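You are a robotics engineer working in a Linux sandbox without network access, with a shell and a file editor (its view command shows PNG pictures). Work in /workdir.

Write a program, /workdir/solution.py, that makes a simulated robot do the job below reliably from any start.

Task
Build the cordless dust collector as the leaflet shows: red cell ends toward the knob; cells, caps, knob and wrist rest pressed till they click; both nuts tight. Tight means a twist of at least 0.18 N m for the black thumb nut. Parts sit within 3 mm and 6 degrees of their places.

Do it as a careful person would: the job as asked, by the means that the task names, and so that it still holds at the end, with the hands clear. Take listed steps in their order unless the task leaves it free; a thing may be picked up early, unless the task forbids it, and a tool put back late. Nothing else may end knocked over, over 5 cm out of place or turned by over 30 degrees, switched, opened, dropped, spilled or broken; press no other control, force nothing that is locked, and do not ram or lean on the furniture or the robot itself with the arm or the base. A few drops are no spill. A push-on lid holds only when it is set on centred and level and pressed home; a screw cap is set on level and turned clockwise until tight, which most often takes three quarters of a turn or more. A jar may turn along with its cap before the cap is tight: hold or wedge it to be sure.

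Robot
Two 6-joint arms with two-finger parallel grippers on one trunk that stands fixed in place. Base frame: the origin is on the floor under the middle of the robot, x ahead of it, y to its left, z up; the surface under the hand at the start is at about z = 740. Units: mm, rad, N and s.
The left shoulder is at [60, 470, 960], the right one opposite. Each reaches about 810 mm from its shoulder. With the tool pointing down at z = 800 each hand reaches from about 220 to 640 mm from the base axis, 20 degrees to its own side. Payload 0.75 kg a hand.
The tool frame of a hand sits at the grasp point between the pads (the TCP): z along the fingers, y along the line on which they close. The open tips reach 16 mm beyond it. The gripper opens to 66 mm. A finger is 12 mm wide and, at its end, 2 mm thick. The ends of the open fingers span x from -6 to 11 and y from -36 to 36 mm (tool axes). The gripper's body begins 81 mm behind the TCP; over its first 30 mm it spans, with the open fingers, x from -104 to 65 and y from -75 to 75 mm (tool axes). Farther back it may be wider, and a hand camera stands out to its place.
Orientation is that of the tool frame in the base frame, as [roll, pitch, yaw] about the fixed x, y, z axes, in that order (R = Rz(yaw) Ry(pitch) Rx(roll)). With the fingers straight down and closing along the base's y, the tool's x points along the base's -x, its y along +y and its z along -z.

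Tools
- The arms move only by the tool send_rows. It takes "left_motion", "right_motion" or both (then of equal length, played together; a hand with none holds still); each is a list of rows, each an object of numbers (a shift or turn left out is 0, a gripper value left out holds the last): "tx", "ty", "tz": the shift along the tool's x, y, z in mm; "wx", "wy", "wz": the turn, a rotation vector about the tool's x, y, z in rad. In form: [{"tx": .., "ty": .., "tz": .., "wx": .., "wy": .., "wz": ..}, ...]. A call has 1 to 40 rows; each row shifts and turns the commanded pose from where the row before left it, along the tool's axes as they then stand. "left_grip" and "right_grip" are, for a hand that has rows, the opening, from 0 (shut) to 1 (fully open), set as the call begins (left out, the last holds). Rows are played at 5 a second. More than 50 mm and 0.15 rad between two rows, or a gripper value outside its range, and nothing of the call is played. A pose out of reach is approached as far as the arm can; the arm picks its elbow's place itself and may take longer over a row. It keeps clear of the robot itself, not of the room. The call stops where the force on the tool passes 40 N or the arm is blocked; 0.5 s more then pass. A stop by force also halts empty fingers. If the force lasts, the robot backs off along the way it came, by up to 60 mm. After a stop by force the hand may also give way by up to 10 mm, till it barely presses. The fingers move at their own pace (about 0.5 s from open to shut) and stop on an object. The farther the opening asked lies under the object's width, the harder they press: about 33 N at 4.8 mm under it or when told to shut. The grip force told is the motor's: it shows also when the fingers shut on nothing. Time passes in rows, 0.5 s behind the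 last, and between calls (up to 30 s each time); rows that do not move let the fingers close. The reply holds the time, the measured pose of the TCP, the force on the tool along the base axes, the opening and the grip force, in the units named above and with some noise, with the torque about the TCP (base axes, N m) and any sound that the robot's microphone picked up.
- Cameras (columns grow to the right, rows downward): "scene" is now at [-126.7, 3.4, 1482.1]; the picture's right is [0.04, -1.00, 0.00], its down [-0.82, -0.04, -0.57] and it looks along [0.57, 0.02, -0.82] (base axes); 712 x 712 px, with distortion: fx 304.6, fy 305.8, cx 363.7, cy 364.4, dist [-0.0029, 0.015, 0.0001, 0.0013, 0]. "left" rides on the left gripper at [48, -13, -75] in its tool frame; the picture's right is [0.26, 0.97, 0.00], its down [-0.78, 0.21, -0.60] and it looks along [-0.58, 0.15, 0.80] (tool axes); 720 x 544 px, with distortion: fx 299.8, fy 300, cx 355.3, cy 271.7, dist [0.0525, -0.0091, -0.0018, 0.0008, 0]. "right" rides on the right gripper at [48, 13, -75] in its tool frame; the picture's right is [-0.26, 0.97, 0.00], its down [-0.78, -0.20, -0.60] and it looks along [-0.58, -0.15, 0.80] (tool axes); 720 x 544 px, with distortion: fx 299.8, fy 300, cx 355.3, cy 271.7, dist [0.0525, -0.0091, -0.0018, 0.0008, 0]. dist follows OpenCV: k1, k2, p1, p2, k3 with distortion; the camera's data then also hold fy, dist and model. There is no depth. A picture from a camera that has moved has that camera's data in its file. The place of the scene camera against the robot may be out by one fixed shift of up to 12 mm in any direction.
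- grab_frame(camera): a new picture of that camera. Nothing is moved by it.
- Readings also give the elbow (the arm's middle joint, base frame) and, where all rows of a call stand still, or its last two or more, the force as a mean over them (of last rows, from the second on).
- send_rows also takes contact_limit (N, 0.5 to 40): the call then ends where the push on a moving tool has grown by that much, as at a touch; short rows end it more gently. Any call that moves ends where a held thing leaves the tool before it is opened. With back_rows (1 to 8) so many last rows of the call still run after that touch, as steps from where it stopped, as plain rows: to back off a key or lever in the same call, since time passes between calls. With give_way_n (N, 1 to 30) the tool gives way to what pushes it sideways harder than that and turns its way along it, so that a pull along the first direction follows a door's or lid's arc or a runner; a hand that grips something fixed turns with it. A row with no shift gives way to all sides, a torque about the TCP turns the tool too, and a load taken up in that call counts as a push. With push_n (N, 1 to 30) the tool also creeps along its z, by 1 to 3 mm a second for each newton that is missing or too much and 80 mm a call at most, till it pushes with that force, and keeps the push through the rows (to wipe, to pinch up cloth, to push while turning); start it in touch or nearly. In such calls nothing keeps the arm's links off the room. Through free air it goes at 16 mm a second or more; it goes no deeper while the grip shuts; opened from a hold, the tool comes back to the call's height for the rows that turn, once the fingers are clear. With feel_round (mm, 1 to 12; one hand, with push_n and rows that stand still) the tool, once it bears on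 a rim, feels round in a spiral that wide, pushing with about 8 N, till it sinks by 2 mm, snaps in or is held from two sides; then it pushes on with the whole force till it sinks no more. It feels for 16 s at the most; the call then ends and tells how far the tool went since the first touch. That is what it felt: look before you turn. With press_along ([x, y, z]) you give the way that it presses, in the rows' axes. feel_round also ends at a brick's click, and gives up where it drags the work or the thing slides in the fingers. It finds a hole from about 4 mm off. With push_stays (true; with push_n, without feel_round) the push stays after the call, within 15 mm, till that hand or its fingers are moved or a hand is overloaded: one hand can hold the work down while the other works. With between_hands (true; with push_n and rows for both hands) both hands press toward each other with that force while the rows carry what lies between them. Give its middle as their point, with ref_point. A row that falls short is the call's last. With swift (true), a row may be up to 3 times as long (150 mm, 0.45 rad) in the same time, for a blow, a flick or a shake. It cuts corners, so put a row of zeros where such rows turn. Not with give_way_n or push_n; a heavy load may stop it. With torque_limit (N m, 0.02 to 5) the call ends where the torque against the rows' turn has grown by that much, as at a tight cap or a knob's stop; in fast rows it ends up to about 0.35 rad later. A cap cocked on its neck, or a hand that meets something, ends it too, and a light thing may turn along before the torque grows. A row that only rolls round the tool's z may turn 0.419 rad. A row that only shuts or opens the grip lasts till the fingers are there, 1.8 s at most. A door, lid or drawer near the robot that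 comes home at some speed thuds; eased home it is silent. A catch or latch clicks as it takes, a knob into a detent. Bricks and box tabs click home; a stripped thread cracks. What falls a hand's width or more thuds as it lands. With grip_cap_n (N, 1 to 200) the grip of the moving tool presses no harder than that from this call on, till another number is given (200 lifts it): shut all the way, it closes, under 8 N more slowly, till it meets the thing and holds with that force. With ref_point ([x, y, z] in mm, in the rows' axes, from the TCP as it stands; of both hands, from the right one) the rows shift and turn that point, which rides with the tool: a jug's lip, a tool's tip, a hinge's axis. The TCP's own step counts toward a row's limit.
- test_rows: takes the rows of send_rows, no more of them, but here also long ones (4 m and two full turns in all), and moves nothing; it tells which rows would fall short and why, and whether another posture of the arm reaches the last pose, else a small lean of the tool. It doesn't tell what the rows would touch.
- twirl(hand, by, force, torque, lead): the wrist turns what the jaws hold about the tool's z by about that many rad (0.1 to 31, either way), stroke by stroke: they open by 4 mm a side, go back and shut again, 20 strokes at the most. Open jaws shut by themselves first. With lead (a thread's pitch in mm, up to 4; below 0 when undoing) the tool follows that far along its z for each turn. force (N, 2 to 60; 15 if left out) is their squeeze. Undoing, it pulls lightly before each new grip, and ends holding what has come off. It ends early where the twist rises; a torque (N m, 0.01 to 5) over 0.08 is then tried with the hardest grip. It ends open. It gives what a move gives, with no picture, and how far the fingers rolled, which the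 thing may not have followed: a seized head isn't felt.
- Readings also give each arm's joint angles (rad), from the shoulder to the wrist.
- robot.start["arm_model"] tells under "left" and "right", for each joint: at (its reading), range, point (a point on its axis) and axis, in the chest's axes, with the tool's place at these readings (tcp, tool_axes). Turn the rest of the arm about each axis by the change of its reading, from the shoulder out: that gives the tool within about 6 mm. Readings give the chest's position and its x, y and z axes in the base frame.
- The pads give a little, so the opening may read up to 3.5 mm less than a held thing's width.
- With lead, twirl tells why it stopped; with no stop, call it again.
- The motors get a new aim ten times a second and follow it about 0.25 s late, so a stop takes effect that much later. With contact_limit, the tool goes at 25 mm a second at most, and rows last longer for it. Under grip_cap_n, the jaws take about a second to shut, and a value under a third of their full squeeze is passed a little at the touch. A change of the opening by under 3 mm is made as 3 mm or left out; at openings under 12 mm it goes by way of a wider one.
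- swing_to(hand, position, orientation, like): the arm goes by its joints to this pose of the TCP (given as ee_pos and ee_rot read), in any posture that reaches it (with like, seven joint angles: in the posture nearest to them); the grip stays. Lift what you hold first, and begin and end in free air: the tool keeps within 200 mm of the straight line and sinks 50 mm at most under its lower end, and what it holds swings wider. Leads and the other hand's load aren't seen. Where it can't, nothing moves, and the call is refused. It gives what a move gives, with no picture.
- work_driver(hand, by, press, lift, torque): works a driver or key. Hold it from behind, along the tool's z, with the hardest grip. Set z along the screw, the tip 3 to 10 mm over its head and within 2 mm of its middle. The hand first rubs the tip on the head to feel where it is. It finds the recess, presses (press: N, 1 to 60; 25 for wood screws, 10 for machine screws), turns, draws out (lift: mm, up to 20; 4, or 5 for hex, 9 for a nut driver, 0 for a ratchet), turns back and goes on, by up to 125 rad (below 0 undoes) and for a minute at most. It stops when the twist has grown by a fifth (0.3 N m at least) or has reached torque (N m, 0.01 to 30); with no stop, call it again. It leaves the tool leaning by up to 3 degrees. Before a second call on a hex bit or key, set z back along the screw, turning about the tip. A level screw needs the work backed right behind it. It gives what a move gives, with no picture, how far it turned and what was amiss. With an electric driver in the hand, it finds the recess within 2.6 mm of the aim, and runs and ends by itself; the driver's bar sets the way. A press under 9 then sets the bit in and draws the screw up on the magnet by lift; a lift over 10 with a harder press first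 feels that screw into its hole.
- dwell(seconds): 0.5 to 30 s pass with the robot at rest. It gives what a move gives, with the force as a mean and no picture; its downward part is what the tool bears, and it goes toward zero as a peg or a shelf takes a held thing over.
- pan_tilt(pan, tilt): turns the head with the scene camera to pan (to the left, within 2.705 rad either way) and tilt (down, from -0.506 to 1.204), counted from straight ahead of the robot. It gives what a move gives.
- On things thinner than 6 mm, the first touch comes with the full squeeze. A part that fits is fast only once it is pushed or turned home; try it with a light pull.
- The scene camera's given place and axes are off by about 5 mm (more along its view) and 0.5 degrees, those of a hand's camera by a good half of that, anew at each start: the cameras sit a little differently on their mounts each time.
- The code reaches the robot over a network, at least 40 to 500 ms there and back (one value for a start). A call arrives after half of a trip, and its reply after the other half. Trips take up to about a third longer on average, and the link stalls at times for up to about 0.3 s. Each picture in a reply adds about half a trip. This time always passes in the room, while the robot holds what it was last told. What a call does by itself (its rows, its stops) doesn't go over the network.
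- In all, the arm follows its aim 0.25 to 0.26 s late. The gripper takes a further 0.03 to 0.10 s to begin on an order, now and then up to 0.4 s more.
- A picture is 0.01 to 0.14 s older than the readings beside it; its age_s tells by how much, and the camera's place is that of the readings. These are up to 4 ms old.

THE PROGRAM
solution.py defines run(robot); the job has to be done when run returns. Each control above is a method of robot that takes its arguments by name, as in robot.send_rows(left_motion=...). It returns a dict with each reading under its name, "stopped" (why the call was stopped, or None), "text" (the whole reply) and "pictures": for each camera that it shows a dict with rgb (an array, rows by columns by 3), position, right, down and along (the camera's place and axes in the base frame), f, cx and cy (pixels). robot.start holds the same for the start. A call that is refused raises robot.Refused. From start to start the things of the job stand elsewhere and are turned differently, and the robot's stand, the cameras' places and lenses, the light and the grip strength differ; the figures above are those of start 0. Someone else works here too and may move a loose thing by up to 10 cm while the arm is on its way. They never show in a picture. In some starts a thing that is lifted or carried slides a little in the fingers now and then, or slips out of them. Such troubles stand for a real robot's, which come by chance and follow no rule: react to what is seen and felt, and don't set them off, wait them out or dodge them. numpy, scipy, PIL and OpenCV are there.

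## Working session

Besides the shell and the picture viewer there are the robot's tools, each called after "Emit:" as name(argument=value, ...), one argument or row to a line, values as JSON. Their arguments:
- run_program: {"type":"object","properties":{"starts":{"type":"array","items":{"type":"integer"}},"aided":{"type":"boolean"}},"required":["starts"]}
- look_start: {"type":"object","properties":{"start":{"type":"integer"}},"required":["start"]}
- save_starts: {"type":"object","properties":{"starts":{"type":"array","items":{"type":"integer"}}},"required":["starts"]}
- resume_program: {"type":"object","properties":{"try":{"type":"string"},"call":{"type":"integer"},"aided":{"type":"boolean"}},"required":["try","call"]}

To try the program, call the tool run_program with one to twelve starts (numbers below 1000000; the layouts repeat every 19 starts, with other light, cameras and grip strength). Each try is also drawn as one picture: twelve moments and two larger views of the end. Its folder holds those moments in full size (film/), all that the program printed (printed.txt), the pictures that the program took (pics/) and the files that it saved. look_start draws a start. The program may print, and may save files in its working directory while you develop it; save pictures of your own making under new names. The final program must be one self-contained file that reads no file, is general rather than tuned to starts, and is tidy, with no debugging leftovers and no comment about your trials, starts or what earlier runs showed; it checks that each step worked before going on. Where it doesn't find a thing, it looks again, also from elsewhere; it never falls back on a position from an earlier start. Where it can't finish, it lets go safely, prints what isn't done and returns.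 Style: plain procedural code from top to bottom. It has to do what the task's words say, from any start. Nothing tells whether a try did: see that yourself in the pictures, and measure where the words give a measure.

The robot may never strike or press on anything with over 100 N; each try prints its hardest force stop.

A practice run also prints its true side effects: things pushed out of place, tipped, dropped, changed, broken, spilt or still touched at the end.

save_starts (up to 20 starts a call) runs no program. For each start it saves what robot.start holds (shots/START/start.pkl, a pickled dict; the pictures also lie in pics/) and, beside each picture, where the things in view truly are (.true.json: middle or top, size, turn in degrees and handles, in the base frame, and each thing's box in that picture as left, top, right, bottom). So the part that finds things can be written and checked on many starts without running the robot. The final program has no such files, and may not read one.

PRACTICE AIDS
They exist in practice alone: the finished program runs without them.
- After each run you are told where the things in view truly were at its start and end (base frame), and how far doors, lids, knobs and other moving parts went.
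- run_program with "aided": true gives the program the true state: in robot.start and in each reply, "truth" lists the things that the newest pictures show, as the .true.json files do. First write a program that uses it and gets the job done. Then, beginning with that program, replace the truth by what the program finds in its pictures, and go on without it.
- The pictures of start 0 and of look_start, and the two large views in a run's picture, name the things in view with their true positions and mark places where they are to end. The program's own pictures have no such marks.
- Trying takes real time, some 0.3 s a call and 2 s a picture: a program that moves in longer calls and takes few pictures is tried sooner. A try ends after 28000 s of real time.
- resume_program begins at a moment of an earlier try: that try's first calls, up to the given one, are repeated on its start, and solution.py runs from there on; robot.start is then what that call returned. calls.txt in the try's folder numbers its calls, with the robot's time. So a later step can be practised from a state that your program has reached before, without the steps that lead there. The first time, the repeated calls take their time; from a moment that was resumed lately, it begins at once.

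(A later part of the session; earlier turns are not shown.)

```bash
cd /workdir && cat src/e_find.py src/f_moves.py
```

```text
# ---------------------------------------------------------------- finding things roughly, in a picture laid flat on the table

CELL = 2.0
WOOD = np.array([214, 190, 150])
MAP_X, MAP_Y = np.meshgrid(np.arange(190, 840, CELL), np.arange(-640, 680, CELL), indexing='ij')

room = {}

# Red over green and green over blue, in percent of the brightness, and how widely these spread.
HUES = {'orange': (40, 32, 14), 'green': (-35, 26, 20), 'red': (62, -1, 26), 'mint': (-17, 6, 10), 'pink': (13, -3, 7),
        'blue': (-26, -28, 24), 'wood': (11, 19.5, 9), 'plain': (1, 2, 13)}

# Per kind: the height it is seen at, the turn after which it repeats (0: round), the least score, and its patches as
# (look, weight, x, y, half length, half width, breadth if only a rim).
PATTERNS = {
    'base': (20, 2 * PI, 0.5, [('white', 0.8, 0, -10, 138, 14, 0), ('white', 0.4, 0, 0, 142, 87, 8), ('white', -0.7, 0, 0, 165, 110, 10)]
             + [('white', -0.25, x, y, 22, 22, 8) for x, y in SHAFTS]
             + [('white', -0.1, MIDDLE + k * 115.9, CELL_ROW, 5, 20, 0) for k in (-1, 1)]),
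    'housing': (43, PI, 0.35, [('mint', 1, 0, 0, 124, 60, 0), ('mint', -0.7, 0, 0, 150, 92, 16)]),
    'rest': (44, PI, 0.3, [('pink', 1, 0, 0, 116, 24, 0), ('pink', -1, 0, 0, 140, 50, 14)]),
    'tray': (9, PI, 0.25, [('warm', -1, 0, 0, 166, 133, 8), ('warm', 1, 0, 0, 177, 144, 8)]),
    'filter': (22, PI, 0.12, [('blue', 1, 0, 0, 103, 39, 7), ('blue', 0.2, 0, 0, 20, 6, 0), ('blue', -0.7, 0, 0, 120, 56, 10),
                              ('blue', -0.5, 0, 0, 88, 24, 8)]),
    'grille': (14, PI, 0.35, [(name, 0.25, 0, y, 100, 17, 0) for y in (-20, 20) for name in ('slots', 'dark')]
               + [('slots', -0.3, 0, 0, 124, 56, 16), ('dark', -0.3, 0, 0, 134, 54, 10)]),
    'rotor': (6, 0, 0.4, [('dark', 0.4, 0, 0, 14, 14, 0), ('dark', 0.6, 0, 0, 26, 26, 10), ('dark', -1, 0, 0, 46, 46, 8)]),
    'cell': (13, 2 * PI, 0.4, [('green', 1, -5, 0, 25, 6, 0), ('red', 0.6, 28, 0, 4, 6, 0), ('green', -1, 0, 0, 42, 22, 8)]),
    'cap': (11, 0, 0.25, [('orange', 1, 0, 0, 6, 6, 0), ('orange', -1, 0, 0, 20, 20, 6)]),
    'knob': (14, 0, 0.25, [('mint', 1, 0, 0, 8, 8, 0), ('mint', -1, 0, 0, 26, 26, 7)]),
    'nut': (9, 0, 0.4, [('dark', 1, 0, 0, 11, 11, 0), ('dark', -1, 0, 0, 26, 26, 6)])}


def balanced(view):
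    """A view with its colours evened out, so that the table top looks the same in any light."""
    spots = pixels(view, np.dstack([MAP_X, MAP_Y, 0 * MAP_X + TABLE]))[::6, ::6]
    colours = sample(view['smooth'], spots)[(sample(view['mask'], spots, outside=9) == 0) & room['bare'][::6, ::6]]
    colours = colours[colours.mean(1) > 100]
    if len(colours) < 30:
        return view
    order = np.argsort((colours[:, 0] - colours[:, 2]) / colours.mean(1))
    wood = np.median(colours[order[int(0.6 * len(order)):int(0.9 * len(order))]], 0)
    return dict(view, smooth=view['smooth'] * (WOOD / wood).astype(np.float32))


def looks_like(view, name):
    """How much each pixel has a certain look, from 0 to 1."""
    rgb = view['smooth']
    light = rgb.mean(2) / WOOD.mean()
    if name in HUES:
        u, v, spread = HUES[name]
        scale = 100 / (rgb.mean(2) + 10)
        miss = np.hypot(scale * (rgb[..., 0] - rgb[..., 1]) - u, scale * (rgb[..., 1] - rgb[..., 2]) - v)
        return np.clip(1.6 - miss / spread, 0, 1) * np.clip((light - (0.72 if name == 'wood' else 0.3)) / 0.13, 0, 1)
    if name == 'warm':
        return np.clip((rgb[..., 0] - rgb[..., 2]) / (rgb.mean(2) + 10) / 0.1 - 1.8, 0, 1) + 0.5 * looks_like(view, 'mint')
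    if name == 'white':
        return np.clip((rgb[..., 2] / WOOD.mean() - 0.8) / 0.2, 0, 1) * looks_like(view, 'plain')
    if name == 'dark':
        return np.clip((0.9 - light) / 0.25, 0, 1) * np.clip(2 - np.ptp(rgb, axis=2) / 28, 0, 1)
    raw = view['rgb'].mean(2)
    grain = cv2.blur(abs(raw - cv2.blur(raw, (3, 3))) / (raw + 20), (3, 3))
    return np.clip(grain / 0.03 - 0.3, 0, 1) * np.clip((1 - cv2.blur(light, (3, 3))) / 0.15, 0, 1) * looks_like(view, 'plain')


def laid_flat(view, name, height):
    spots = pixels(view, np.dstack([MAP_X, MAP_Y, 0 * MAP_X + TABLE + height]))
    return sample((looks_like(view, name) * (view['mask'] == 0)).astype(np.float32), spots, outside=0)


def patch(x, y, half_x, half_y, rim, yaw, reach):
    """A patch of a pattern as a filter that averages over it; round where there is no yaw."""
    a, b = np.meshgrid(*[np.arange(-reach, reach + 1) * CELL] * 2, indexing='ij')
    if yaw is None:
        depth = half_x - np.hypot(a, b)
    else:
        c, s = np.cos(yaw), np.sin(yaw)
        depth = np.minimum(half_x - abs(c * a + s * b - x), half_y - abs(c * b - s * a - y))
    cover = np.clip(depth / CELL + 0.5, 0, 1) * (np.clip((rim - depth) / CELL + 0.5, 0, 1) if rim else 1)
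    return cover / cover.sum()


def cells_of(points):
    """Row and column in the map under each point."""
    spots = np.round((np.asarray(points)[..., :2] - [MAP_X[0, 0], MAP_Y[0, 0]]) / CELL).astype(np.int32)
    return spots[..., 0].clip(0, MAP_X.shape[0] - 1), spots[..., 1].clip(0, MAP_X.shape[1] - 1)


def paint(chart, points, value):
    return cv2.fillConvexPoly(chart, cv2.convexHull(np.stack(cells_of(points)[::-1], -1)), float(value))


def disc(radius):
    return cv2.getStructuringElement(cv2.MORPH_ELLIPSE, (2 * round(radius / CELL) + 1,) * 2)


def distance_from(area):
    return cv2.distanceTransform((~area).astype(np.uint8), cv2.DIST_L2, 5).clip(0, 1000) * CELL


def corners_of(thing):
    return apply(thing['pose'], np.vstack([piece['points'] for piece in SHAPES[thing['kind']]]))


def covered(thing, margin, eye=None):
    """The part of the map that a thing stands on, and that it hides from an eye."""
    corners = corners_of(thing)
    if eye is not None:
        corners = np.vstack([corners, eye + (corners - eye) * (TABLE - eye[2]) / (corners[:, 2:] - eye[2])])
    return distance_from(paint(np.zeros(MAP_X.shape, np.uint8), corners, 1) > 0) <= margin


def spot(view, kind, taken, count):
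    """The likeliest places (x, y, yaw) of a kind of thing, outside the taken part of the map and not sought in vain before."""
    height, period, least, patches = PATTERNS[kind]
    maps = {name: laid_flat(view, name, height) for name in {p[0] for p in patches}}
    reach = int(max(np.hypot(abs(p[2]) + p[4], abs(p[3]) + p[5]) for p in patches) / CELL) + 1
    best, best_yaw = np.full(MAP_X.shape, -9.0), np.zeros(MAP_X.shape)
    for yaw in np.arange(0, period, np.radians(4)) if period else [None]:
        score = sum(cv2.filter2D(flat, -1, sum(p[1] * patch(*p[2:], yaw, reach) for p in patches if p[0] == name),
                                 borderType=cv2.BORDER_CONSTANT) for name, flat in maps.items())
        for miss in room['misses']:
            if miss['kind'] == kind and (yaw is None or abs(wrap((yaw - yaw_of(miss['pose'])) * 2 * PI / period)) < 0.25):
                score[np.hypot(MAP_X - miss['pose'][0, 3], MAP_Y - miss['pose'][1, 3]) < 12] = -9
        best_yaw[score > best] = yaw or 0
        best = np.maximum(best, score)
    best[taken] = -9
    found = []
    while len(found) < count and best.max() > least:
        i = np.unravel_index(best.argmax(), best.shape)
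        found.append((MAP_X[i], MAP_Y[i], best_yaw[i]))
        best[covered(dict(kind=kind, pose=at(MAP_X[i], MAP_Y[i]) @ rz(best_yaw[i])), reach / 2)] = -9
    return found


# ---------------------------------------------------------------- getting about, and calibrating the arms

CLEAR = TABLE + 150


def stance(x, y, z, heading, lean=0.0):
    """The tool pointing down, leaning toward its heading, with the camera on the side that faces away from it."""
    return at(x, y, z) @ rz(heading) @ ry(PI - lean)


def bearing(hand, point):
    return np.arctan2(point[1] - SHOULDER[hand][1], point[0] - SHOULDER[hand][0])


def raised(hand, pose, height):
    """Joint readings with the tool at least that high, drawn in toward the shoulder as far as needed."""
    pose, away = at(z=max(0, height - pose[2, 3])) @ pose, bearing(hand, pose[:3, 3])
    for draw in range(0, 200, 4):
        q = readings_for(hand, at(-draw * np.cos(away), -draw * np.sin(away)) @ pose, False)
        if q is not None and q[2] > LOWEST[2] + 0.1:
            return q
    raise Trouble('a pose is out of reach')


def between(start, end):
    count = int(np.max(abs(end - start) / [0.06, 0.06, 0.08, 0.1, 0.1, 0.13])) + 1
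    return [start + (end - start) * i / count for i in range(1, count + 1)]


def rise(robot, hand, height=CLEAR, **options):
    """Go straight up to a height, and make sure of the commanded pose there."""
    arm, pose = arms[hand], tool(hand)
    if pose[2, 3] < height - 12:
        follow(robot, hand, [raised(hand, pose, z) for z in np.linspace(pose[2, 3], height, int((height - pose[2, 3]) / 25) + 2)[1:]],
               **options)
    if not arm['synced']:
        swing(robot, hand, arm['q'])


def level_way(hand, start, end):
    """Joint readings between two postures, on which the tool turns about the upright, so that what it holds stays level."""
    first, steps = tool(hand, start), between(start, end)
    change, wound = tool(hand, end) @ inv(first), SIDE[hand] * ((end - start)[0] - (end - start)[5])
    turn = wound + wrap(yaw_of(change) - wound)
    tilt, path = vector_of(rz(-turn) @ change) * [0, 0, 0, 1, 1, 1], [start]
    for i, q in enumerate(steps[:-1], 1):
        facing = rz(turn * i / len(steps)) @ pose_of(tilt * i / len(steps)) @ at(*-first[:3, 3]) @ first
        path.append(readings_for(hand, at(*apply(tool(hand, q), [0, 0, -WRIST])) @ facing @ at(z=WRIST), False))
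    return list(np.unwrap(path, axis=0)[1:].clip(LOWEST, HIGHEST)) + [end]


def safe_height(hand, pose):
    """How high the TCP has to be for the tool, and for what it holds, to pass over everything."""
    arm = arms[hand]
    if arm['holding'] is None:
        return CLEAR
    corners = corners_of(dict(arm['holding'], pose=pose @ arm['hold'])) - pose[:3, 3]
    return max(CLEAR, TABLE + PLATE + 100 + np.max(0.2 * norm(corners[:, :2]) - corners[:, 2]))


def travel(robot, hand, goal, **options):
    """Go up, over and down to a pose, with the other arm out of the way."""
    arm = arms[hand]
    end = readings_for(hand, goal)
    if end is None:
        raise Trouble('a pose is out of reach')
    for other in HANDS:
        if other != hand and not arms[other]['parked']:
            park(robot, other)
    rise(robot, hand, safe_height(hand, tool(hand)))
    arm['parked'] = False
    height = safe_height(hand, goal)
    path = [raised(hand, tool(hand, q), safe_height(hand, tool(hand, q))) for q in level_way(hand, arm['q'], raised(hand, goal, height))]
    drop = height - goal[2, 3]
    if drop > 0:
        path += [raised(hand, goal, z) for z in np.linspace(height, goal[2, 3], int(drop / 25) + 2)[1:-1]]
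    stopped = follow(robot, hand, path[:None if drop > 0 else -1] + [end], **options)['stopped']
    if stopped:
        raise Trouble(f'the {hand} arm was stopped: {stopped}')


def park(robot, hand):
    """Fold an arm to its own side, out of the scene camera's view of the table."""
    arm = arms[hand]
    rise(robot, hand)
    rest = np.array([-0.45, -0.25, 1.85, 0, 1.54, np.clip(arm['q'][5], -1.6, 1.6)])
    follow(robot, hand, between(arm['q'], rest))
    arm['parked'] = True


def gaze(hand, point, height, roll, least_lean=0.0):
    """A pose of the tool, that high above a point, from which its camera sees the point well."""
    away = bearing(hand, point)
    for lean in np.arange(least_lean, 1.2, 0.05):
        pose = stance(*point, away, lean) @ rz(SIDE[hand] * roll) @ at(x=-15, z=-height / np.cos(lean))
        q = readings_for(hand, pose)
        if q is not None and q[2] > 0.55:
            return pose
    return None


def calibrate(base, sightings):
    """Fit each arm's joint offsets, shoulder and camera mount, and the base's place, to what the cameras saw of the base."""
    doubt = np.r_[8, 8, 0.1, [0.025, 0.008, 0.012, 0.05, 0.035, 0.045, 4, 4, 2.5, 0.6, 0.4, 1.5, 0.007, 0.007, 0.007] * 2]
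    first, start = {hand: arms[hand]['mount'] for hand in HANDS}, base['pose']

    def errors(scaled):
        v = scaled * doubt
        base['pose'] = at(v[0], v[1]) @ start @ rz(v[2])
        for hand, own in zip(HANDS, v[3:].reshape(2, -1)):
            arms[hand].update(offset=own[:6], shift=own[6:9], mount=at(*own[9:12]) @ first[hand] @ pose_of(np.r_[0, 0, 0, own[12:]]))
        misses = [vector_of(inv(tool(hand, q)) @ base['pose'] @ inv(arms[hand]['mount'] @ seen)) for hand, q, seen in sightings]
        return np.r_[np.ravel(misses / np.repeat([0.4, 0.002], 3)), scaled]

    return errors(least_squares(errors, np.zeros(len(doubt)), loss='soft_l1', f_scale=2.5).x)[:-len(doubt)].reshape(-1, 6)


def learn_arms(robot, base):
    """Look at the base from several sides with each hand, and calibrate."""
    sightings = []
    for hand in HANDS:
        seen = 0
        for roll, height, lean, aside in ((0, 190, 0, 0), (-2.3, 150, 0.5, 40), (-1.1, 135, 0, -40), (1.1, 150, 0.45, -40),
                                          (2.4, 135, 0, 40), (0.5, 170, 0.3, 0), (-0.5, 170, 0.1, 0), (-1.7, 170, 0.2, 0)):
            pose = gaze(hand, apply(base['pose'], [aside, 0, 0]), height, roll, lean)
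            if pose is None or seen == 5:
                continue
            travel(robot, hand, pose)
            view = look(robot, hand)
            turns = np.arange(-0.15, 0.151, 0.015)
            rough = scan(view, base, [view['camera'] @ pose_of([0, 0, 0, a, b, c]) @ inv(view['camera']) @ base['pose']
                                      for c in (-0.08, -0.04, 0, 0.04, 0.08) for a in turns for b in turns], 2)
            found = fit(view, base, rough, [15, 15, 15, 0.1, 0.1, 0.1], (16, 10, 6, 4, 3, 2))
            if found['share'] > 0.7 and found['count'] > 70:
                sightings.append((hand, view['q'], inv(view['camera']) @ found['pose']))
                seen += 1
        if seen < 3:
            raise Trouble(f'the {hand} camera could not make out the base')
    return calibrate(base, sightings)


def wake(robot):
    for hand in HANDS:
        arms[hand] = dict(offset=np.zeros(6), shift=np.zeros(3), trim=np.zeros(6), mount=MOUNT[hand], synced=False,
                          parked=False, holding=None, clicked=False)
    note(robot.start)
    things.clear()
    SHAPES['base'] = base_shape()
    shares = {}
    for hand in HANDS:
        arms[hand]['mount'], shares[hand] = find_mount(view_of(robot.start['pictures'][hand], hand), hand)
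    for hand in HANDS:
        park(robot, hand)
        if shares[hand] < 0.85:
            mount, share = find_mount(look(robot, hand), hand)
            arms[hand]['mount'] = mount if share > shares[hand] else arms[hand]['mount']
```

```bash
cd /workdir && cat src/g_scene.py src/h_plan.py
```

```text
# ---------------------------------------------------------------- keeping track of the scene

COUNTS = {'base': 1, 'tray': 2, 'housing': 1, 'rest': 1, 'filter': 1, 'grille': 1, 'rotor': 3, 'cell': 3, 'cap': 3, 'knob': 1, 'nut': 2}
ROUND = ('rotor', 'cap', 'knob', 'nut')

# How far a thing's middle stays from whatever else has been found.
ELBOW_ROOM = {'tray': 105, 'grille': 28, 'rotor': 14}
REACHES = [np.hypot(MAP_X - x, MAP_Y - y) for x, y, _ in SHOULDER.values()]

# Height of a thing's origin when it lies on the bare table, and when it lies in a tray.
LYING = {'tray': (0, 0), 'base': (PLATE, PLATE), 'cell': (8.8, 16), 'filter': (0, 12), 'grille': (0, 12)}

# Poses of a part that look much like its true one.
LOOKALIKES = {'cell': [at(-13) @ rz(PI)], 'grille': [at(SLOT_PITCH * k) for k in (-3, -2, -1, 1, 2, 3)]}


def share_of(found):
    return found['share']


def every(kind):
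    return [thing for thing in things if thing['kind'] == kind]


def free_seats(kind):
    filled = [seat for other, seat in every('base')[0].get('parts', []) if other == kind]
    return [seat for seat in SEATS[kind] if all(apart(seat, other) > 10 for other in filled)]


def forget(thing):
    things[:] = [other for other in things if other is not thing]


def build_in(thing, seat):
    """From now on a part counts as a piece of the base."""
    forget(thing)
    every('base')[0].setdefault('parts', []).append((thing['kind'], seat))
    SHAPES['base'] = SHAPES['base'] + [solid(apply(seat, piece['points']), piece['colour'], piece['traced'] and piece['colour'] != 'dark')
                                       for piece in SHAPES[thing['kind']]]


def within(kind, point, half_x, half_y):
    return any(np.all(abs(apply(inv(thing['pose']), point)[:2]) < [half_x, half_y]) for thing in every(kind))


def aboard(thing):
    return thing['kind'] != 'base' and within('base', thing['pose'][:3, 3], 145, 90)


def move_base(pose):
    """The base is found at a new pose, and what lies on it has gone along."""
    base = every('base')[0]
    for thing in [thing for thing in things if aboard(thing)]:
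        thing['pose'] = pose @ inv(base['pose']) @ thing['pose']
    base['pose'] = pose


def lying(kind, x, y, yaw):
    floor = TABLE + PLATE * within('base', [x, y, TABLE], 145, 90)
    return at(x, y, floor + LYING.get(kind, (0, 4))[within('tray', [x, y, TABLE], 165, 132)]) @ rz(yaw)


def scene_view(robot):
    for hand in HANDS:
        if not arms[hand]['parked']:
            park(robot, hand)
    view = look(robot, 'scene')
    return balanced(dict(view, camera=room['shift'] @ view['camera']))


def find_missing(view, kinds):
    """Look for those things of some kinds whose place is not known."""
    for kind in kinds:
        missing = (len(free_seats(kind)) if kind in SEATS else COUNTS[kind]) - len(every(kind))
        if missing:
            taken = room['strange'] & (kind in ROUND + ('cell', 'grille'))
            for thing in things:
                taken |= thing['kind'] != 'tray' and covered(thing, 3, view['camera'][:3, 3])
            barred = (distance_from(taken) <= ELBOW_ROOM.get(kind, 5)) | (np.minimum(*REACHES) > 770 - 1.2 * ELBOW_ROOM.get(kind, 0))
            things.extend([dict(kind=kind, pose=lying(kind, *place)) for place in spot(view, kind, barred, missing)])


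def chart_table(view):
    """Note where the table is bare, and where something else than the job's things stands or the table ends."""
    wood = cv2.medianBlur(laid_flat(view, 'wood', 0), 5) > 0.5
    ours = np.any([covered(thing, 10, view['camera'][:3, 3]) for thing in things], axis=0)
    room['strange'] = distance_from(distance_from(wood | ours) > 45) <= 45
    room['edge'] = MAP_X[(wood.mean(1) > 0.5).argmax(), 0]
    room['strange'] |= MAP_X < room['edge']
    room['bare'] = wood & ~ours


def relief(skip=()):
    """The height of what stands on each cell of the map; strange things are taken to rise steeply from their foot."""
    behind = room['strange'] & (MAP_X > room['edge'] + 200)
    heights = (TABLE + np.minimum(2.5 * distance_from(~behind), 220)).astype(np.float32)
    pieces = [apply(thing['pose'], piece['points']) for thing in things if not any(thing is t for t in skip)
              for piece in SHAPES[thing['kind']]]
    drawn = np.zeros_like(heights)
    for corners in sorted(pieces, key=lambda corners: corners[:, 2].max()):
        paint(drawn, corners, corners[:, 2].max())
    return np.maximum(heights, drawn)


def upright(pose, z):
    return at(*pose[:2, 3], z) @ rz(yaw_of(pose))


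def unconfused(view, thing, found, doubt, **options):
    """A fit, or one of a pose that looks much the same, if that agrees clearly better."""
    others = [fit(view, thing, found['pose'] @ twin, doubt, **options) for twin in LOOKALIKES.get(thing['kind'], ())]
    return max([found] + [other for other in others if other['share'] > max(0.68, found['share'] + 0.03)], key=share_of)


def notice(view, thing, reach):
    """Update a loose thing from a hand camera's view, if it shows within some reach of where it was thought."""
    kind, prior = thing['kind'], thing['pose']
    steps = np.linspace(-reach, reach, 2 * int(reach / 1.5) + 1)
    turns = {'rotor': np.arange(-3, 4) * 0.128, 'cell': np.arange(-3, 4) * reach / 200}.get(
        kind, [0] if kind in ROUND else np.arange(-2, 3) * reach / 600)
    rough = scan(view, thing, [at(x, y) @ prior @ rz(turn) for turn in turns for x in steps for y in steps], 1.5)
    doubt = [4, 4, 3, 0.001, 0.12, 0.1] if kind == 'cell' else [4, 4, 1.5, 0.005, 0.005, 0.1]
    found = fit(view, thing, rough, doubt, (8, 5, 3, 2) if kind in ROUND else (12, 8, 5, 3, 2))
    if found['share'] < 0.75 and kind != 'cell':
        tilted = fit(view, thing, rough, [6, 6, 6, 0.12, 0.12, 0.1], (12, 12, 8, 5, 3, 2))
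        found = tilted if tilted['share'] > max(0.7, found['share'] + 0.15) else found
    found = unconfused(view, thing, found, doubt)
    seen = found['share'] > 0.6 and found['count'] >= 12
    if seen:
        thing.update(pose=found['pose'], seen=True)
    return seen


def notice_base(view, reach=20):
    """Update the base from a hand camera's view, searching within some reach of where it was."""
    base = every('base')[0]
    prior, steps = upright(base['pose'], TABLE + PLATE), np.linspace(-reach, reach, 15)
    doubt, widths = [3, 3, 1, 0.003, 0.003, 0.02], (8, 5, 3, 2)
    if len(outline(view, base, prior)['points']) < 70:
        move_base(fit(view, base, prior, np.divide(doubt, 4), (3, 2))['pose'])
        return
    found = fit(view, base, prior, doubt, widths)
    if found['share'] < 0.7:
        rough = scan(view, base, [at(x, y) @ prior @ rz(turn) for turn in steps / 120 for x in steps for y in steps], 2)
        found = max(found, fit(view, base, rough, doubt, widths), key=share_of)
    base['missed'] = found['share'] < 0.45
    if base['missed']:
        raise Trouble('the base is not where it was')
    move_base(found['pose'])


def trace_base(view):
    """Find the base again in the scene camera's view, with whatever has been built onto it."""
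    base = every('base')[0]
    prior, steps = upright(base['pose'], TABLE + PLATE), np.arange(-125, 126, 5)
    roughs = [scan(view, base, [at(x, y) @ turned for x in steps for y in steps], 1.5)
              for turned in [prior @ rz(turn) for turn in np.arange(-9, 10) * 0.07]]
    found = max([fit(view, base, rough, [5, 5, 0.1, 0.001, 0.001, 0.05], (4, 3, 2)) for rough in roughs], key=lambda result: result['count'])
    move_base(found['pose'])
    base['missed'] = False


def search(robot, kind):
    """Find a part of some kind: with the scene camera, else with the hands' cameras, else by starting afresh."""
    find_missing(scene_view(robot), [other for other in COUNTS if other in SEATS])
    places = [miss['pose'][:2, 3] for miss in room['misses'] if miss['kind'] == kind][-1:]
    places += [(room['edge'] + x, y * side) for side in (-1, 1) for x, y in ((110, 400), (330, 400), (330, 130), (110, 130))]
    for x, y in places:
        hand = 'left' if y > 0 else 'right'
        pose = gaze(hand, [x, y, TABLE], 230, 0)
        if pose is not None and not every(kind):
            travel(robot, hand, pose, opening=FULL_OPENING)
            find_missing(balanced(look(robot, hand)), [kind])
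    if not every(kind):
        room['misses'] = []
        things[:] = [thing for thing in things if thing['kind'] not in SEATS or aboard(thing)]
        find_missing(scene_view(robot), [other for other in COUNTS if other in SEATS])
    if not every(kind):
        raise Trouble(f'no {kind} was found')


def lose(thing):
    """Note that a part is not where it was thought to be."""
    forget(thing)
    room['misses'].append(thing)
    return Trouble(f'the {thing["kind"]} is not where it was')


def get_ready(robot):
    """Find the base, calibrate on it, and then find everything else."""
    room.update(shift=np.eye(4), bare=MAP_X > 0, strange=MAP_X < 0, misses=[])
    wake(robot)
    view = scene_view(robot)
    find_missing(view, ['base'])
    if not every('base'):
        raise Trouble('the base was not found')
    base = every('base')[0]
    rough = base['pose']
    learn_arms(robot, base)
    room['shift'] = at(*(base['pose'] - rough)[:2, 3])
    view = scene_view(robot)
    find_missing(view, ['tray', 'housing', 'rest', 'filter'])
    chart_table(view)
    find_missing(view, COUNTS)
# ---------------------------------------------------------------- choosing grips, stopping places and the base's place

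# Per kind: the width between the pads, the fingertips' height over the part's origin and how far they reach down
# beside it, the grip's sideways place, and the height over its seat at which the part first meets what takes it.
GRIPS = {'base': (26, 0, 23, 0, 0), 'rotor': (26, 9.5, 8.5, 0, 25), 'cap': (17.6, 2.5, 11.5, 0, 6.3), 'cell': (17.7, -4.5, 13.5, 0, 8),
         'knob': (23.8, 3, 17, 0, 11), 'rest': (56, 22, 24, 0, 16), 'housing': (3.8, 49, 23, 40.4, 87),
         'filter': (5.7, 12.5, 11.5, 0, 27), 'grille': (8, 5, 12.5, 0, 15), 'nut': (25.8, 3.5, 10.5, 0, 12.5)}
LEANS = np.radians([0, 8, -8, 15, -15, 21, -21, 27, -27, 32, 37, 42])
PAD = at(3.3, 0, 13.3)
TRAIL = 120.0
STEP = 0.07

SEATS = {'rotor': [at(*spot, 12) for spot in SHAFTS], 'cap': [at(*spot, 31) for spot in SHAFTS],
         'cell': [at(*spot, 12.5) for spot in BAYS], 'knob': [at(*SPINDLE, 1)], 'rest': [at(MIDDLE, CELL_ROW, 0)],
         'housing': [at(MIDDLE, MOTOR_ROW, 0)], 'filter': [at(MIDDLE, MOTOR_ROW, 45.5)],
         'grille': [at(MIDDLE, MOTOR_ROW, 72)], 'nut': [at(*spot, 74.3) for spot in STUDS]}
STOPS = dict.fromkeys(('rotor', 'cap', 'knob'), [at(x, y) for x, y in ((100, -5), (16, -8), (-52, -8), (-112, -2))])
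STOPS.update(cell=[at(x, -14, 8.8) for x in (100, 16, -52)],
             nut=[at(126, 5), at(MIDDLE - 60, MOTOR_ROW, 74.4), at(MIDDLE + 60, MOTOR_ROW, 74.4)])


def span(kind):
    """How wide the fingers open for a part."""
    return min(FULL_OPENING, max(20, GRIPS[kind][0] + 11))


def underside(opening):
    """Points all over what faces down on the gripper."""
    tip, root = np.array(FINGER_TIP), np.array([(-26, 6, -50), (20, 5, -32), (20, 24, -32), (-24, 24, -40)])
    steps = np.linspace(0, 1, 6)
    finger = [(1 - t) * (tip[i - 1] * s + tip[i] * (1 - s)) + t * (root[i - 1] * s + root[i] * (1 - s))
              for i in range(4) for s in steps[1:] for t in np.linspace(0, 1, 12)]
    finger += [(x, y, np.interp(x, (-28, 21, 32), (-48, -31, -48))) for x in range(-28, 33, 3) for y in range(6, 28, 3)]
    body = [(x, y, z) for low, high, half, z in ((-30, 35, 75, -78), (35, 65, 36, -70), (-104, -30, 36, -81))
            for x in np.linspace(low, high, (high - low) // 5 + 1) for y in np.linspace(-half, half, half * 2 // 5 + 1)]
    return np.vstack([finger_points(finger, opening, side) for side in (-1, 1)] + [body])


def grips_on(kind):
    """The ways to hold a part: a cost and the tool's pose in the part's axes each."""
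    _, height, _, aside, _ = GRIPS[kind]
    for lean in LEANS:
        for along in (0, -35, 35) if kind == 'rest' else [0]:
            for across in {aside, -aside}:
                for heading in (0, PI) if kind == 'cell' else [0]:
                    tip = height + 4 * np.cos(lean) + 4.85 * abs(np.sin(lean))
                    yield (lean / 0.35) ** 2 + abs(along) / 35, stance(along, across, tip, heading, lean) @ inv(PAD)


def turns_of(kind):
    """The turns about the upright that make no difference to a part."""
    return np.arange(24) * PI / 12 if kind in ROUND + ('base',) else [0] if kind == 'cell' else [0, PI]


def obstacles(thing):
    heights = relief([thing])
    return dict(points=underside(span(thing['kind'])), near=cv2.dilate(heights, disc(2)), wide=cv2.dilate(heights, disc(8)))


def strain(hand, pose, lift):
    """How awkward it is for an arm to come down on a pose from above."""
    cost = 0.0
    for height in (0, lift):
        q = readings_for(hand, at(z=height) @ pose)
        if q is None or q[2] < 0.45 or abs(q[5]) > 2.85:
            return np.inf
        cost = max(cost, (max(0, 0.85 - q[2]) / 0.25) ** 2 + (q[5] / 4) ** 2)
    return cost


def best_pose(hand, kind, place, grip, lift, around, shun=()):
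    """The cheapest pose of the tool that has this grip on a part at some place, and its cost."""
    best = (np.inf, None)
    for turn in turns_of(kind):
        pose = place @ rz(turn) @ grip
        cost = strain(hand, pose, lift) + 5 * sum(abs(pose[:3, 1] @ other[:3, 1]) > 0.85 for other in shun)
        if cost < best[0]:
            points = apply(pose, around['points'])
            cells = cells_of(points)
            cost += 20 * np.any(around['near'][cells] > points[:, 2]) + min(4, np.sqrt(np.sum(around['wide'][cells] > points[:, 2])) / 2)
        best = (cost, pose) if cost < best[0] else best
    return best


def way_to_move(thing, start, end, around, lift):
    """The cheapest way to take a part from one place to another in one grip."""
    kind, best = thing['kind'], dict(cost=np.inf)
    for hand in HANDS:
        if max(apart(place, at(*SHOULDER[hand])) for place in (start, end)) < 790:
            for cost, grip in grips_on(kind):
                if cost < best['cost']:
                    put, down = best_pose(hand, kind, end, grip, lift + 10, around)
                    if cost + put < best['cost']:
                        take, up = best_pose(hand, kind, start, grip, 40, around, thing.get('shun', ()))
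                        if cost + put + take < best['cost']:
                            best = dict(cost=cost + put + take, thing=thing, hand=hand, grip=grip, up=up, down=down)
    return best


def stops_for(thing):
    """Free places on the base where a small part can be set down to be gripped anew."""
    base = every('base')[0]['pose']
    return [stop for stop in STOPS.get(thing['kind'], ()) if all(apart(base @ stop, other['pose']) > 62 for other in every(thing['kind']))]


def next_move(kind):
    """The move toward the hardest free seat of a kind: straight there, or to a stop. A part on its way goes first."""
    base, mouth, options = every('base')[0]['pose'], GRIPS[kind][4], []
    started = [thing for thing in every(kind) if 'seat' in thing and aboard(thing)][:1]
    parts = [(thing, obstacles(thing)) for thing in started or every(kind)]
    for seat in [thing['seat'] for thing in started] or free_seats(kind):
        ways = [dict(way_to_move(thing, thing['pose'], base @ seat, around, mouth), seat=seat, stop=None) for thing, around in parts]
        for thing, around in parts:
            extra = 2.5 + 3 * thing.get('stops', 0)
            for stop in stops_for(thing):
                least = min(way['cost'] for way in ways)
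                first = way_to_move(thing, thing['pose'], base @ stop, around, 10) if least > extra else dict(cost=np.inf)
                if first['cost'] + extra < least:
                    second = way_to_move(thing, base @ stop, base @ seat, around, mouth)
                    ways.append(dict(first, seat=seat, stop=stop, cost=first['cost'] + second['cost'] + extra))
        options.append(min(ways, key=lambda way: way['cost']))
    return max(options, key=lambda way: way['cost'])


def longest_stroke(place):
    """The hand, and its poses in the nut's axes, that turn a nut farthest clockwise in one grip."""
    best = (-np.inf, None, [])
    for hand in HANDS:
        for cost, grip in grips_on('nut'):
            stroke, before = [], None
            for turn in np.arange(0, 4 * PI, STEP):
                hold = at(z=1.5) @ rz(-turn) @ grip @ at(x=PAD[0, 3])
                q = readings_for(hand, place @ hold) if strain(hand, place @ hold, 30) < 2.5 else None
                stroke = [] if q is None else [hold] if before is None or np.max(abs(q - before)) > 0.5 else stroke + [hold]
                best = max(best, (len(stroke) / (1 + cost), hand, stroke), key=lambda option: option[0])
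                before = q
    if len(best[2]) < 10:
        raise Trouble('the nut is out of reach')
    return best[1:]


def level(pose):
    """A pose's place and direction on the table, as complex numbers."""
    return complex(*pose[:2, 3]), np.exp(1j * yaw_of(pose))


def reach_cost(hand, kind, spots, directions):
    """A quick guess at how hard it is to hold a part at these places and directions."""
    leans = np.radians(np.arange(-26, 43, 4))[:, None]
    way = (spots - complex(*SHOULDER[hand][:2])) / directions
    way = abs(way) if kind in ROUND + ('base',) else abs(way.real) + 1j * (abs(way.imag) - GRIPS[kind][3])
    stretch = np.maximum(0, abs(way - 200 * np.sin(leans)) - (545 if kind == 'housing' else 562))
    return ((leans / 0.35) ** 2 + (stretch / 14) ** 2).min(0)


def seats_cost(kinds, middles, directions):
    """How hard the free seats of some kinds are to serve, with the base at each of these places."""
    cost = np.zeros(len(middles))
    for kind in kinds:
        for seat in free_seats(kind):
            takes = np.array([[min([reach_cost(hand, kind, *level(thing['pose']))[0] for thing in every(kind)], default=0)] for hand in HANDS])
            puts = np.array([reach_cost(hand, kind, middles + directions * level(seat)[0], directions) for hand in HANDS])
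            cost += np.minimum(np.maximum(puts, takes), puts + 2.5 if kind in STOPS else np.inf).min(0) ** 1.5 / 2
            cost += 6 * np.sqrt(puts.min(0)) if kind == 'nut' else 0
    return cost


def best_drag(kinds, later):
    """How to drag the base over free table to bring seats into reach: the gain, the motor to hold, its shift, the turn.

    The base trails and turns behind the point that is pulled.
    """
    base = every('base')[0]
    taken = np.any([covered(thing, 0) for thing in things if thing is not base]
                   + [room['strange'] & (MAP_X > room['edge'] + 200)], 0)
    space = distance_from(taken) - distance_from(~taken)
    rim = np.r_[np.add.outer(np.linspace(-145, 145, 20), [-90j, 90j]).ravel(), np.add.outer(np.linspace(-90j, 90j, 13), [-145, 145]).ravel()]
    middle, direction = level(base['pose'])
    motor, x, y = np.mgrid[0:3, -150:61:10, -150:151:10].reshape(3, -1)
    shift, lever = x + 1j * y, np.array([complex(*spot) for spot in SHAFTS])[motor]
    held, turn, free = middle + direction * lever, np.zeros(len(motor)), np.ones(len(motor), bool)
    for share in np.linspace(0, 1, 7):
        if share:
            turn += (np.conj(directions * lever) * shift).imag / 6 / (TRAIL ** 2 + abs(lever) ** 2)
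        directions = direction * np.exp(1j * turn)
        middles = held + share * shift - directions * lever
        outline_then = middles[:, None] + directions[:, None] * rim
        gap, brink = space[cells_of(np.dstack([outline_then.real, outline_then.imag]))].min(1), outline_then.real.min(1)
        if not share:
            least_gap, least_brink = min(12, gap[0] - 2), min(room['edge'] + 8, brink[0] - 2)
        free &= (gap >= least_gap) & (brink >= least_brink)
    effort = np.min([np.maximum(*[reach_cost(hand, 'base', spots, 1) for spots in (held, held + shift)]) for hand in HANDS], 0)
    afterwards = seats_cost(later, middles, directions)
    cost = seats_cost(kinds, middles, directions) + np.minimum(afterwards, afterwards[free].min() + 4)
    total = np.where(free, cost + abs(shift) / 100 + effort, np.inf)
    i = total.argmin()
    return cost[abs(shift).argmin()] - total[i], motor[i], shift[i], turn[i]
```

```bash
cd /workdir && cat src/i_hands.py src/j_job.py
```

```text
# ---------------------------------------------------------------- taking, carrying and seating parts

CLICKING = ('cap', 'cell', 'knob', 'rest')
HOVER = 45.0

# The growth in twist that tells that a nut has come down, and the reading at which it is tight; the joints' own friction
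# makes up some 0.15 N m of a reading.
MEETING_TWIST, FULL_TWIST = 0.22, 0.48


def grasp(robot, hand, kind, pose):
    """From above, go down beside a part and shut the fingers on it."""
    arm = arms[hand]
    width, _, depth = GRIPS[kind][:3]
    above = at(z=depth + 4) @ pose
    glide(robot, hand, above, 15, opening=span(kind))
    settle(robot, hand, above, 1.5, 3)
    trim = arm['trim']
    for _ in range(4):
        glide(robot, hand, pose, 6)
        if height_over(hand, pose) < 1.8:
            break
    if height_over(hand, pose) > 3:
        arm['trim'] = trim
        raise Trouble(f'the fingers did not get down beside the {kind}')
    fingers(robot, hand, 0)
    if not max(width - 4, width / 3) < arm['opening'] < width + 2:
        raise Trouble(f'the fingers did not shut on the {kind}')


def let_go(robot, hand, kind):
    fingers(robot, hand)
    fingers(robot, hand, span(kind))
    arms[hand]['holding'] = None
    rise(robot, hand, tool(hand)[2, 3] + HOVER)


def holds(hand):
    arm = arms[hand]
    return arm['holding'] is not None and arm['opening'] > GRIPS[arm['holding']['kind']][0] / 3


def see_held(view, hand):
    """Update how a part sits in the fingers, where it may have slid or pivoted."""
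    arm = arms[hand]
    thing, pad = arm['holding'], tool(hand) @ PAD
    axes = inv(arm['hold']) @ PAD
    doubt = [0.7, 0.7, 0.7, 0.004, 0.025, 0.008]
    found = fit(view, thing, tool(hand) @ arm['hold'], doubt, axes=axes)
    if found['share'] < 0.65:
        steps, turns = np.arange(-9, 9.1, 1.5), np.arange(-5, 6) * 0.04
        rough = scan(view, thing, [pad @ at(x, 0, z) @ ry(turn) @ inv(axes) for x in steps for z in steps for turn in turns], 1.5)
        slid = fit(view, thing, rough, np.multiply(doubt, 2), axes=axes)
        found = slid if slid['share'] > found['share'] + 0.1 else found
    found = unconfused(view, thing, found, doubt, axes=axes)
    if found['share'] < 0.35 or not holds(hand):
        raise Trouble(f'the {thing["kind"]} is not in the fingers as it should be')
    thing['pose'] = found['pose']
    arm['hold'] = inv(tool(hand)) @ found['pose']


def take(robot, way):
    """Go to a loose part, look at it, and lift it."""
    hand, thing = way['hand'], way['thing']
    arm, kind = arms[hand], thing['kind']
    travel(robot, hand, at(z=HOVER) @ way['up'], opening=FULL_OPENING)
    view = look(robot, hand)
    if not notice(view, thing, 18):
        raise lose(thing)
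    for other in things:
        if other['kind'] in SEATS and not other.get('seen') and apart(other['pose'], thing['pose']) < 100:
            notice(view, other, 12)
    shun = thing.setdefault('shun', [])
    _, pose = best_pose(hand, kind, thing['pose'], way['grip'], 40, obstacles(thing), shun)
    if pose is None:
        raise Trouble(f'the {kind} needs another grip')
    if norm(vector_of(inv(way['up']) @ pose)[3:]) > 0.6:
        travel(robot, hand, at(z=HOVER) @ pose)
        if not notice(look(robot, hand), thing, 8):
            raise lose(thing)
        _, pose = min((best_pose(hand, kind, thing['pose'], way['grip'], 40, obstacles(thing), shun), (99, pose)), key=lambda option: option[0])
    shun.append(pose)
    grasp(robot, hand, kind, pose)
    aside = (inv(tool(hand)) @ pose)[1, 3]
    arm.update(holding=thing, origin=thing['pose'], hold=at(y=-aside) @ inv(tool(hand)) @ thing['pose'])
    glide(robot, hand, at(z=25) @ tool(hand), 8)
    see_held(look(robot, hand), hand)
    shun.clear()


def aim_at(robot, hand, seat):
    """Look at the held part and the base; gives the tool's pose that puts the part on a seat."""
    arm, view = arms[hand], look(robot, hand)
    kind = arm['holding']['kind']
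    see_held(view, hand)
    notice_base(view)
    place = every('base')[0]['pose'] @ seat
    turn = yaw_of(inv(place) @ tool(hand) @ arm['hold'])
    return place @ rz(turn if kind in ROUND else PI * np.round(turn / PI)) @ inv(arm['hold'])


def lower(robot, hand, goal):
    """Go down in stages, so as not to press hard where the part sticks."""
    before = np.inf
    while 1 < height_over(hand, goal) < before - 2:
        before = height_over(hand, goal)
        glide(robot, hand, at(z=max(before - 12, 0)) @ goal, 4, free=False)


def enter(robot, hand, seat):
    """Work the held part into what takes it; gives the tool's pose with the part seated."""
    kind = arms[hand]['holding']['kind']
    mouth = GRIPS[kind][4]
    home = mouth - 2.5 if mouth < 10 or kind == 'nut' else 3
    for attempt in range(8):
        goal = aim_at(robot, hand, seat)
        glide(robot, hand, at(z=mouth + 4) @ goal, 5)
        if attempt == 0:
            goal = aim_at(robot, hand, seat)
        settle(robot, hand, at(z=mouth + 3) @ goal, 0.6, 3)
        glide(robot, hand, at(z=mouth - 2) @ goal, 2.5, free=False)
        push(robot, hand, at(z=mouth - 2) @ goal, 5)
        if height_over(hand, goal) > mouth - 2.5:
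            down = tool(hand)[2, :3] * -1
            play(robot, hand, [arms[hand]['aim']] * 3, push_n=8, feel_round=3 + attempt % 3, press_along=down.tolist())
            goal = aim_at(robot, hand, seat)
        for turn in (0, 0.04, 0.06) if height_over(hand, goal) < mouth - 2.5 else ():
            if turn:
                sway(robot, hand, at(z=height_over(hand, goal) - 2) @ goal, turn)
            lower(robot, hand, goal)
            if height_over(hand, goal) < home:
                return goal
        glide(robot, hand, at(z=mouth + 10) @ goal, 5, free=False)
        rise(robot, hand, 0)
    raise Trouble(f'the {kind} does not go in')


def press(robot, hand, goal):
    """Push harder and harder until there is a click."""
    for force in (10, 18, 26, 32):
        if not arms[hand]['clicked']:
            push(robot, hand, goal, force)


def poke(robot, hand, thing):
    """Press on the middle of a part's top with the shut fingertips."""
    tips = apply(tool(hand), np.multiply(FINGER_TIP, [1, 0, 1]))
    tip = np.average(tips, 0, np.exp(tips[:, 2].min() - tips[:, 2]))
    goal = at(*(np.r_[thing['pose'][:2, 3], corners_of(thing)[:, 2].max()] - tip)) @ tool(hand)
    glide(robot, hand, at(z=10) @ goal, 8, opening=0)
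    settle(robot, hand, at(z=7) @ goal, 1, 3)
    glide(robot, hand, at(z=-1) @ goal, 3, free=False)
    press(robot, hand, goal)
    rise(robot, hand, goal[2, 3] + 30, opening=FULL_OPENING)


def set_down(robot, hand, goal):
    """Leave the held part on a flat place."""
    arm = arms[hand]
    thing = arm['holding']
    glide(robot, hand, at(z=6) @ goal, 8)
    settle(robot, hand, at(z=5) @ goal, 1.5, 2)
    glide(robot, hand, at(z=-1.5) @ goal, 2.5, free=False)
    thing['pose'] = at(z=-height_over(hand, goal)) @ tool(hand) @ arm['hold']
    let_go(robot, hand, thing['kind'])


def off_seat(robot, hand, thing, seat):
    """Look how far a part that stands free is from its seat; infinite if it does not show there."""
    view = look(robot, hand)
    notice_base(view)
    place = every('base')[0]['pose'] @ seat
    found = fit(view, thing, place, [2, 2, 3, 0.03, 0.03, 0.05])
    if found['share'] < 0.55:
        return np.inf
    thing['pose'] = found['pose']
    return max(apart(place, found['pose']), np.max(abs(corners_of(thing) - corners_of(dict(thing, pose=place)))[:, 2]))


def put(robot, way):
    """Carry the held part to its stop or its seat, and leave it there."""
    hand, thing, seat = way['hand'], way['thing'], way['seat']
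    arm, kind, base = arms[hand], thing['kind'], every('base')[0]
    thing['seat'] = seat
    if way['stop'] is not None:
        travel(robot, hand, at(z=25) @ way['down'])
        set_down(robot, hand, aim_at(robot, hand, way['stop']))
        thing['stops'] = thing.get('stops', 0) + 1
        return
    travel(robot, hand, at(z=GRIPS[kind][4] + 14) @ way['down'])
    arm['clicked'] = False
    goal = enter(robot, hand, seat)
    thing['pose'] = tool(hand) @ arm['hold']
    seat = seat @ rz(yaw_of(inv(base['pose'] @ seat) @ thing['pose']) if kind in ROUND else 0)
    if kind in CLICKING:
        press(robot, hand, goal)
    else:
        push(robot, hand, goal, 4)
    let_go(robot, hand, kind)
    if kind == 'nut':
        thing['threaded'] = True
        return
    off = off_seat(robot, hand, thing, seat)
    for _ in range(2):
        if kind in CLICKING and not arm['clicked'] and off < 8:
            poke(robot, hand, thing)
            off = off_seat(robot, hand, thing, seat)
    for roll in (0.8, -0.8):
        pose = gaze(hand, (base['pose'] @ seat)[:3, 3], 130, roll)
        if off > 2.6 and pose is not None:
            travel(robot, hand, pose, opening=FULL_OPENING)
            off = off_seat(robot, hand, thing, seat)
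    if not (arm['clicked'] if kind in CLICKING else off < 2.6):
        raise Trouble(f'the {kind} is not home')
    build_in(thing, seat)


def turn_nut(robot, hand, poses, gently):
    """Turn the held nut through some poses of the tool; tells whether the twist ended that.

    Gently, it goes a little at a time until the wrist reads the full twist, and so is not turned back by a stop.
    """
    path = [pressing(hand, pose, [0, 0, -6]) for pose in poses]
    if not gently:
        return bool(follow(robot, hand, path, free=False, torque_limit=MEETING_TWIST)['stopped'])
    twists = []
    for q in path[:22]:
        twists.append(follow(robot, hand, [q], free=False)[hand + '_ft_torque'][2])
        if len(twists) > 1 and np.mean(twists[-2:]) > FULL_TWIST or norm((tool(hand) - poses[len(twists) - 1])[:2, 3]) > 8:
            break
    return len(twists) > 1 and np.mean(sorted(twists)[-2:]) > FULL_TWIST - 0.06


def tighten(robot, nut):
    """Run a nut down its stud stroke by stroke, looking how far it has come, and tighten it."""
    base, seat = every('base')[0], nut['seat']
    hand, stroke = longest_stroke(upright(base['pose'], TABLE + PLATE) @ seat)
    height = np.clip((inv(base['pose'] @ seat) @ nut['pose'])[2, 3], 0, 8)
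    travel(robot, hand, at(z=height + 22) @ base['pose'] @ seat @ stroke[0], opening=44)
    total, met = 0.0, False
    while total < 70:
        view = look(robot, hand)
        notice_base(view)
        found = fit(view, nut, base['pose'] @ seat @ at(z=height), [0.5, 0.5, 3, 0.01, 0.01, 0.01])
        if found['share'] < 0.4:
            nut['threaded'] = total > 0
            raise Trouble('the nut does not show on its stud')
        nut['pose'], height = found['pose'], (inv(base['pose'] @ seat) @ found['pose'])[2, 3]
        place, gently = upright(base['pose'] @ seat, found['pose'][2, 3]), met and height < 2.5
        grasp(robot, hand, 'nut', place @ stroke[0])
        first = tool(hand)
        poses = [at(z=-i * STEP / (2 * PI)) @ place @ hold for i, hold in enumerate(stroke)]
        met = turn_nut(robot, hand, poses[1:] if height < 2.5 else poses[2::2], gently)
        turned = (0.3 - yaw_of(tool(hand) @ inv(first))) % (2 * PI) - 0.3
        total, height = total + max(turned, 1), height - turned / (2 * PI)
        fingers(robot, hand, 44)
        rise(robot, hand, tool(hand)[2, 3] + 20)
        if gently and met:
            build_in(nut, seat)
            return
        back = [at(z=22) @ place @ hold for hold in stroke[:int(max(turned, 0) / STEP) + 1][::-2] + stroke[:1]]
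        follow(robot, hand, [readings_for(hand, pose, False) for pose in back], free=False)
        swing(robot, hand, arms[hand]['q'])
    raise Trouble('the nut does not get tight')


def drag_base(robot, motor, shift, turn):
    """Hold a motor, or the hub of the rotor on it, and draw the base over the table."""
    base = every('base')[0]
    hub = at(*SHAFTS[motor], 2 if any(apart(seat, at(*SHAFTS[motor])) < 10 for seat in free_seats('rotor')) else 21.5)
    start, around = base['pose'] @ hub, obstacles(dict(kind='base'))
    move = at(shift.real, shift.imag) @ start @ rz(turn) @ inv(start)
    ways = []
    for hand in HANDS:
        for cost, grip in grips_on('base'):
            take, pose = best_pose(hand, 'base', start, grip, 40, around, base.setdefault('shun', []))
            if pose is not None:
                ways.append((cost + take + strain(hand, move @ pose, 30), hand, pose))
    if not ways:
        raise Trouble('the base is out of reach')
    _, hand, pose = min(ways, key=lambda way: way[0])
    travel(robot, hand, at(z=HOVER) @ pose, opening=FULL_OPENING)
    notice_base(look(robot, hand))
    pose = base['pose'] @ hub @ inv(start) @ pose
    base['shun'].append(pose)
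    grasp(robot, hand, 'base', pose)
    base['shun'].clear()
    first, goal = tool(hand), at(z=0.5) @ move @ pose
    glide(robot, hand, goal, 10, free=False)
    lag = (goal - tool(hand))[:2, 3].clip(-25, 25)
    glide(robot, hand, at(*lag) @ goal, 10, free=False)
    move_base(at(*(tool(hand) - first)[:2, 3]) @ base['pose'] @ hub @ rz(turn) @ inv(hub))
    let_go(robot, hand, 'base')
    notice_base(look(robot, hand), 25)
# ---------------------------------------------------------------- the job

BELOW = ('rotor', 'cap', 'cell', 'knob', 'rest')
ABOVE = ('housing', 'filter', 'grille', 'nut')


def arrange(robot, kinds, later):
    """Drag the base to where the hands reach its seats well."""
    for _ in range(3):
        gain, motor, shift, turn = best_drag(kinds, later)
        if gain < (2 if abs(shift) > 20 else 8):
            break
        drag_base(robot, motor, shift, turn)


def install(robot, kind):
    """Fill one seat with a part of some kind."""
    free = len(free_seats(kind))
    while len(free_seats(kind)) == free:
        threaded = [thing for thing in every(kind) if thing.get('threaded')]
        if threaded:
            tighten(robot, threaded[0])
            continue
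        if not every(kind):
            search(robot, kind)
        way = next_move(kind)
        if way['cost'] == np.inf and free_seats('housing'):
            arrange(robot, [kind], ())
            way = next_move(kind)
        if way['cost'] == np.inf:
            raise Trouble(f'the {kind} cannot be brought to its place')
        take(robot, way)
        put(robot, way)


def free_hands(robot):
    """Put back what is still held, note where what slipped out has fallen, and take the open hands away."""
    for hand, arm in arms.items():
        if arm['holding'] is not None:
            fingers(robot, hand)
        if holds(hand):
            goal = arm['origin'] @ inv(arm['hold'])
            travel(robot, hand, at(z=25) @ goal)
            set_down(robot, hand, goal)
        elif arm['holding'] is not None:
            thing, last = arm['holding'], tool(hand) @ arm['hold']
            thing['pose'] = arm['origin'] if apart(last, arm['origin']) < 15 else lying(thing['kind'], *last[:2, 3], yaw_of(last))
        arm['holding'] = None
        if not arm['parked']:
            fingers(robot, hand, max(arm['opening'] + 8, 20))
            park(robot, hand)


def persist(robot, step, *arguments):
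    """Do a step, and after each trouble clear up and begin it again."""
    for attempt in range(8):
        try:
            if attempt:
                free_hands(robot)
                if any(base.get('missed') for base in every('base')):
                    trace_base(scene_view(robot))
            return step(robot, *arguments)
        except (Trouble, robot.Refused) as trouble:
            reason = str(trouble)
            print(f'Trying again: {reason}.')
    raise Trouble(reason)


def run(robot):
    try:
        persist(robot, get_ready)
        for kinds, later in ((BELOW, ABOVE), (ABOVE, ())):
            persist(robot, arrange, kinds, later)
            for kind in kinds:
                while free_seats(kind):
                    persist(robot, install, kind)
        print('The dust collector is built.')
    except Trouble as trouble:
        undone = [kind for kind in SEATS if not every('base') or free_seats(kind)]
        print(f'Gave up: {trouble}. Not fitted: {", ".join(undone)}.')
    free_hands(robot)
```

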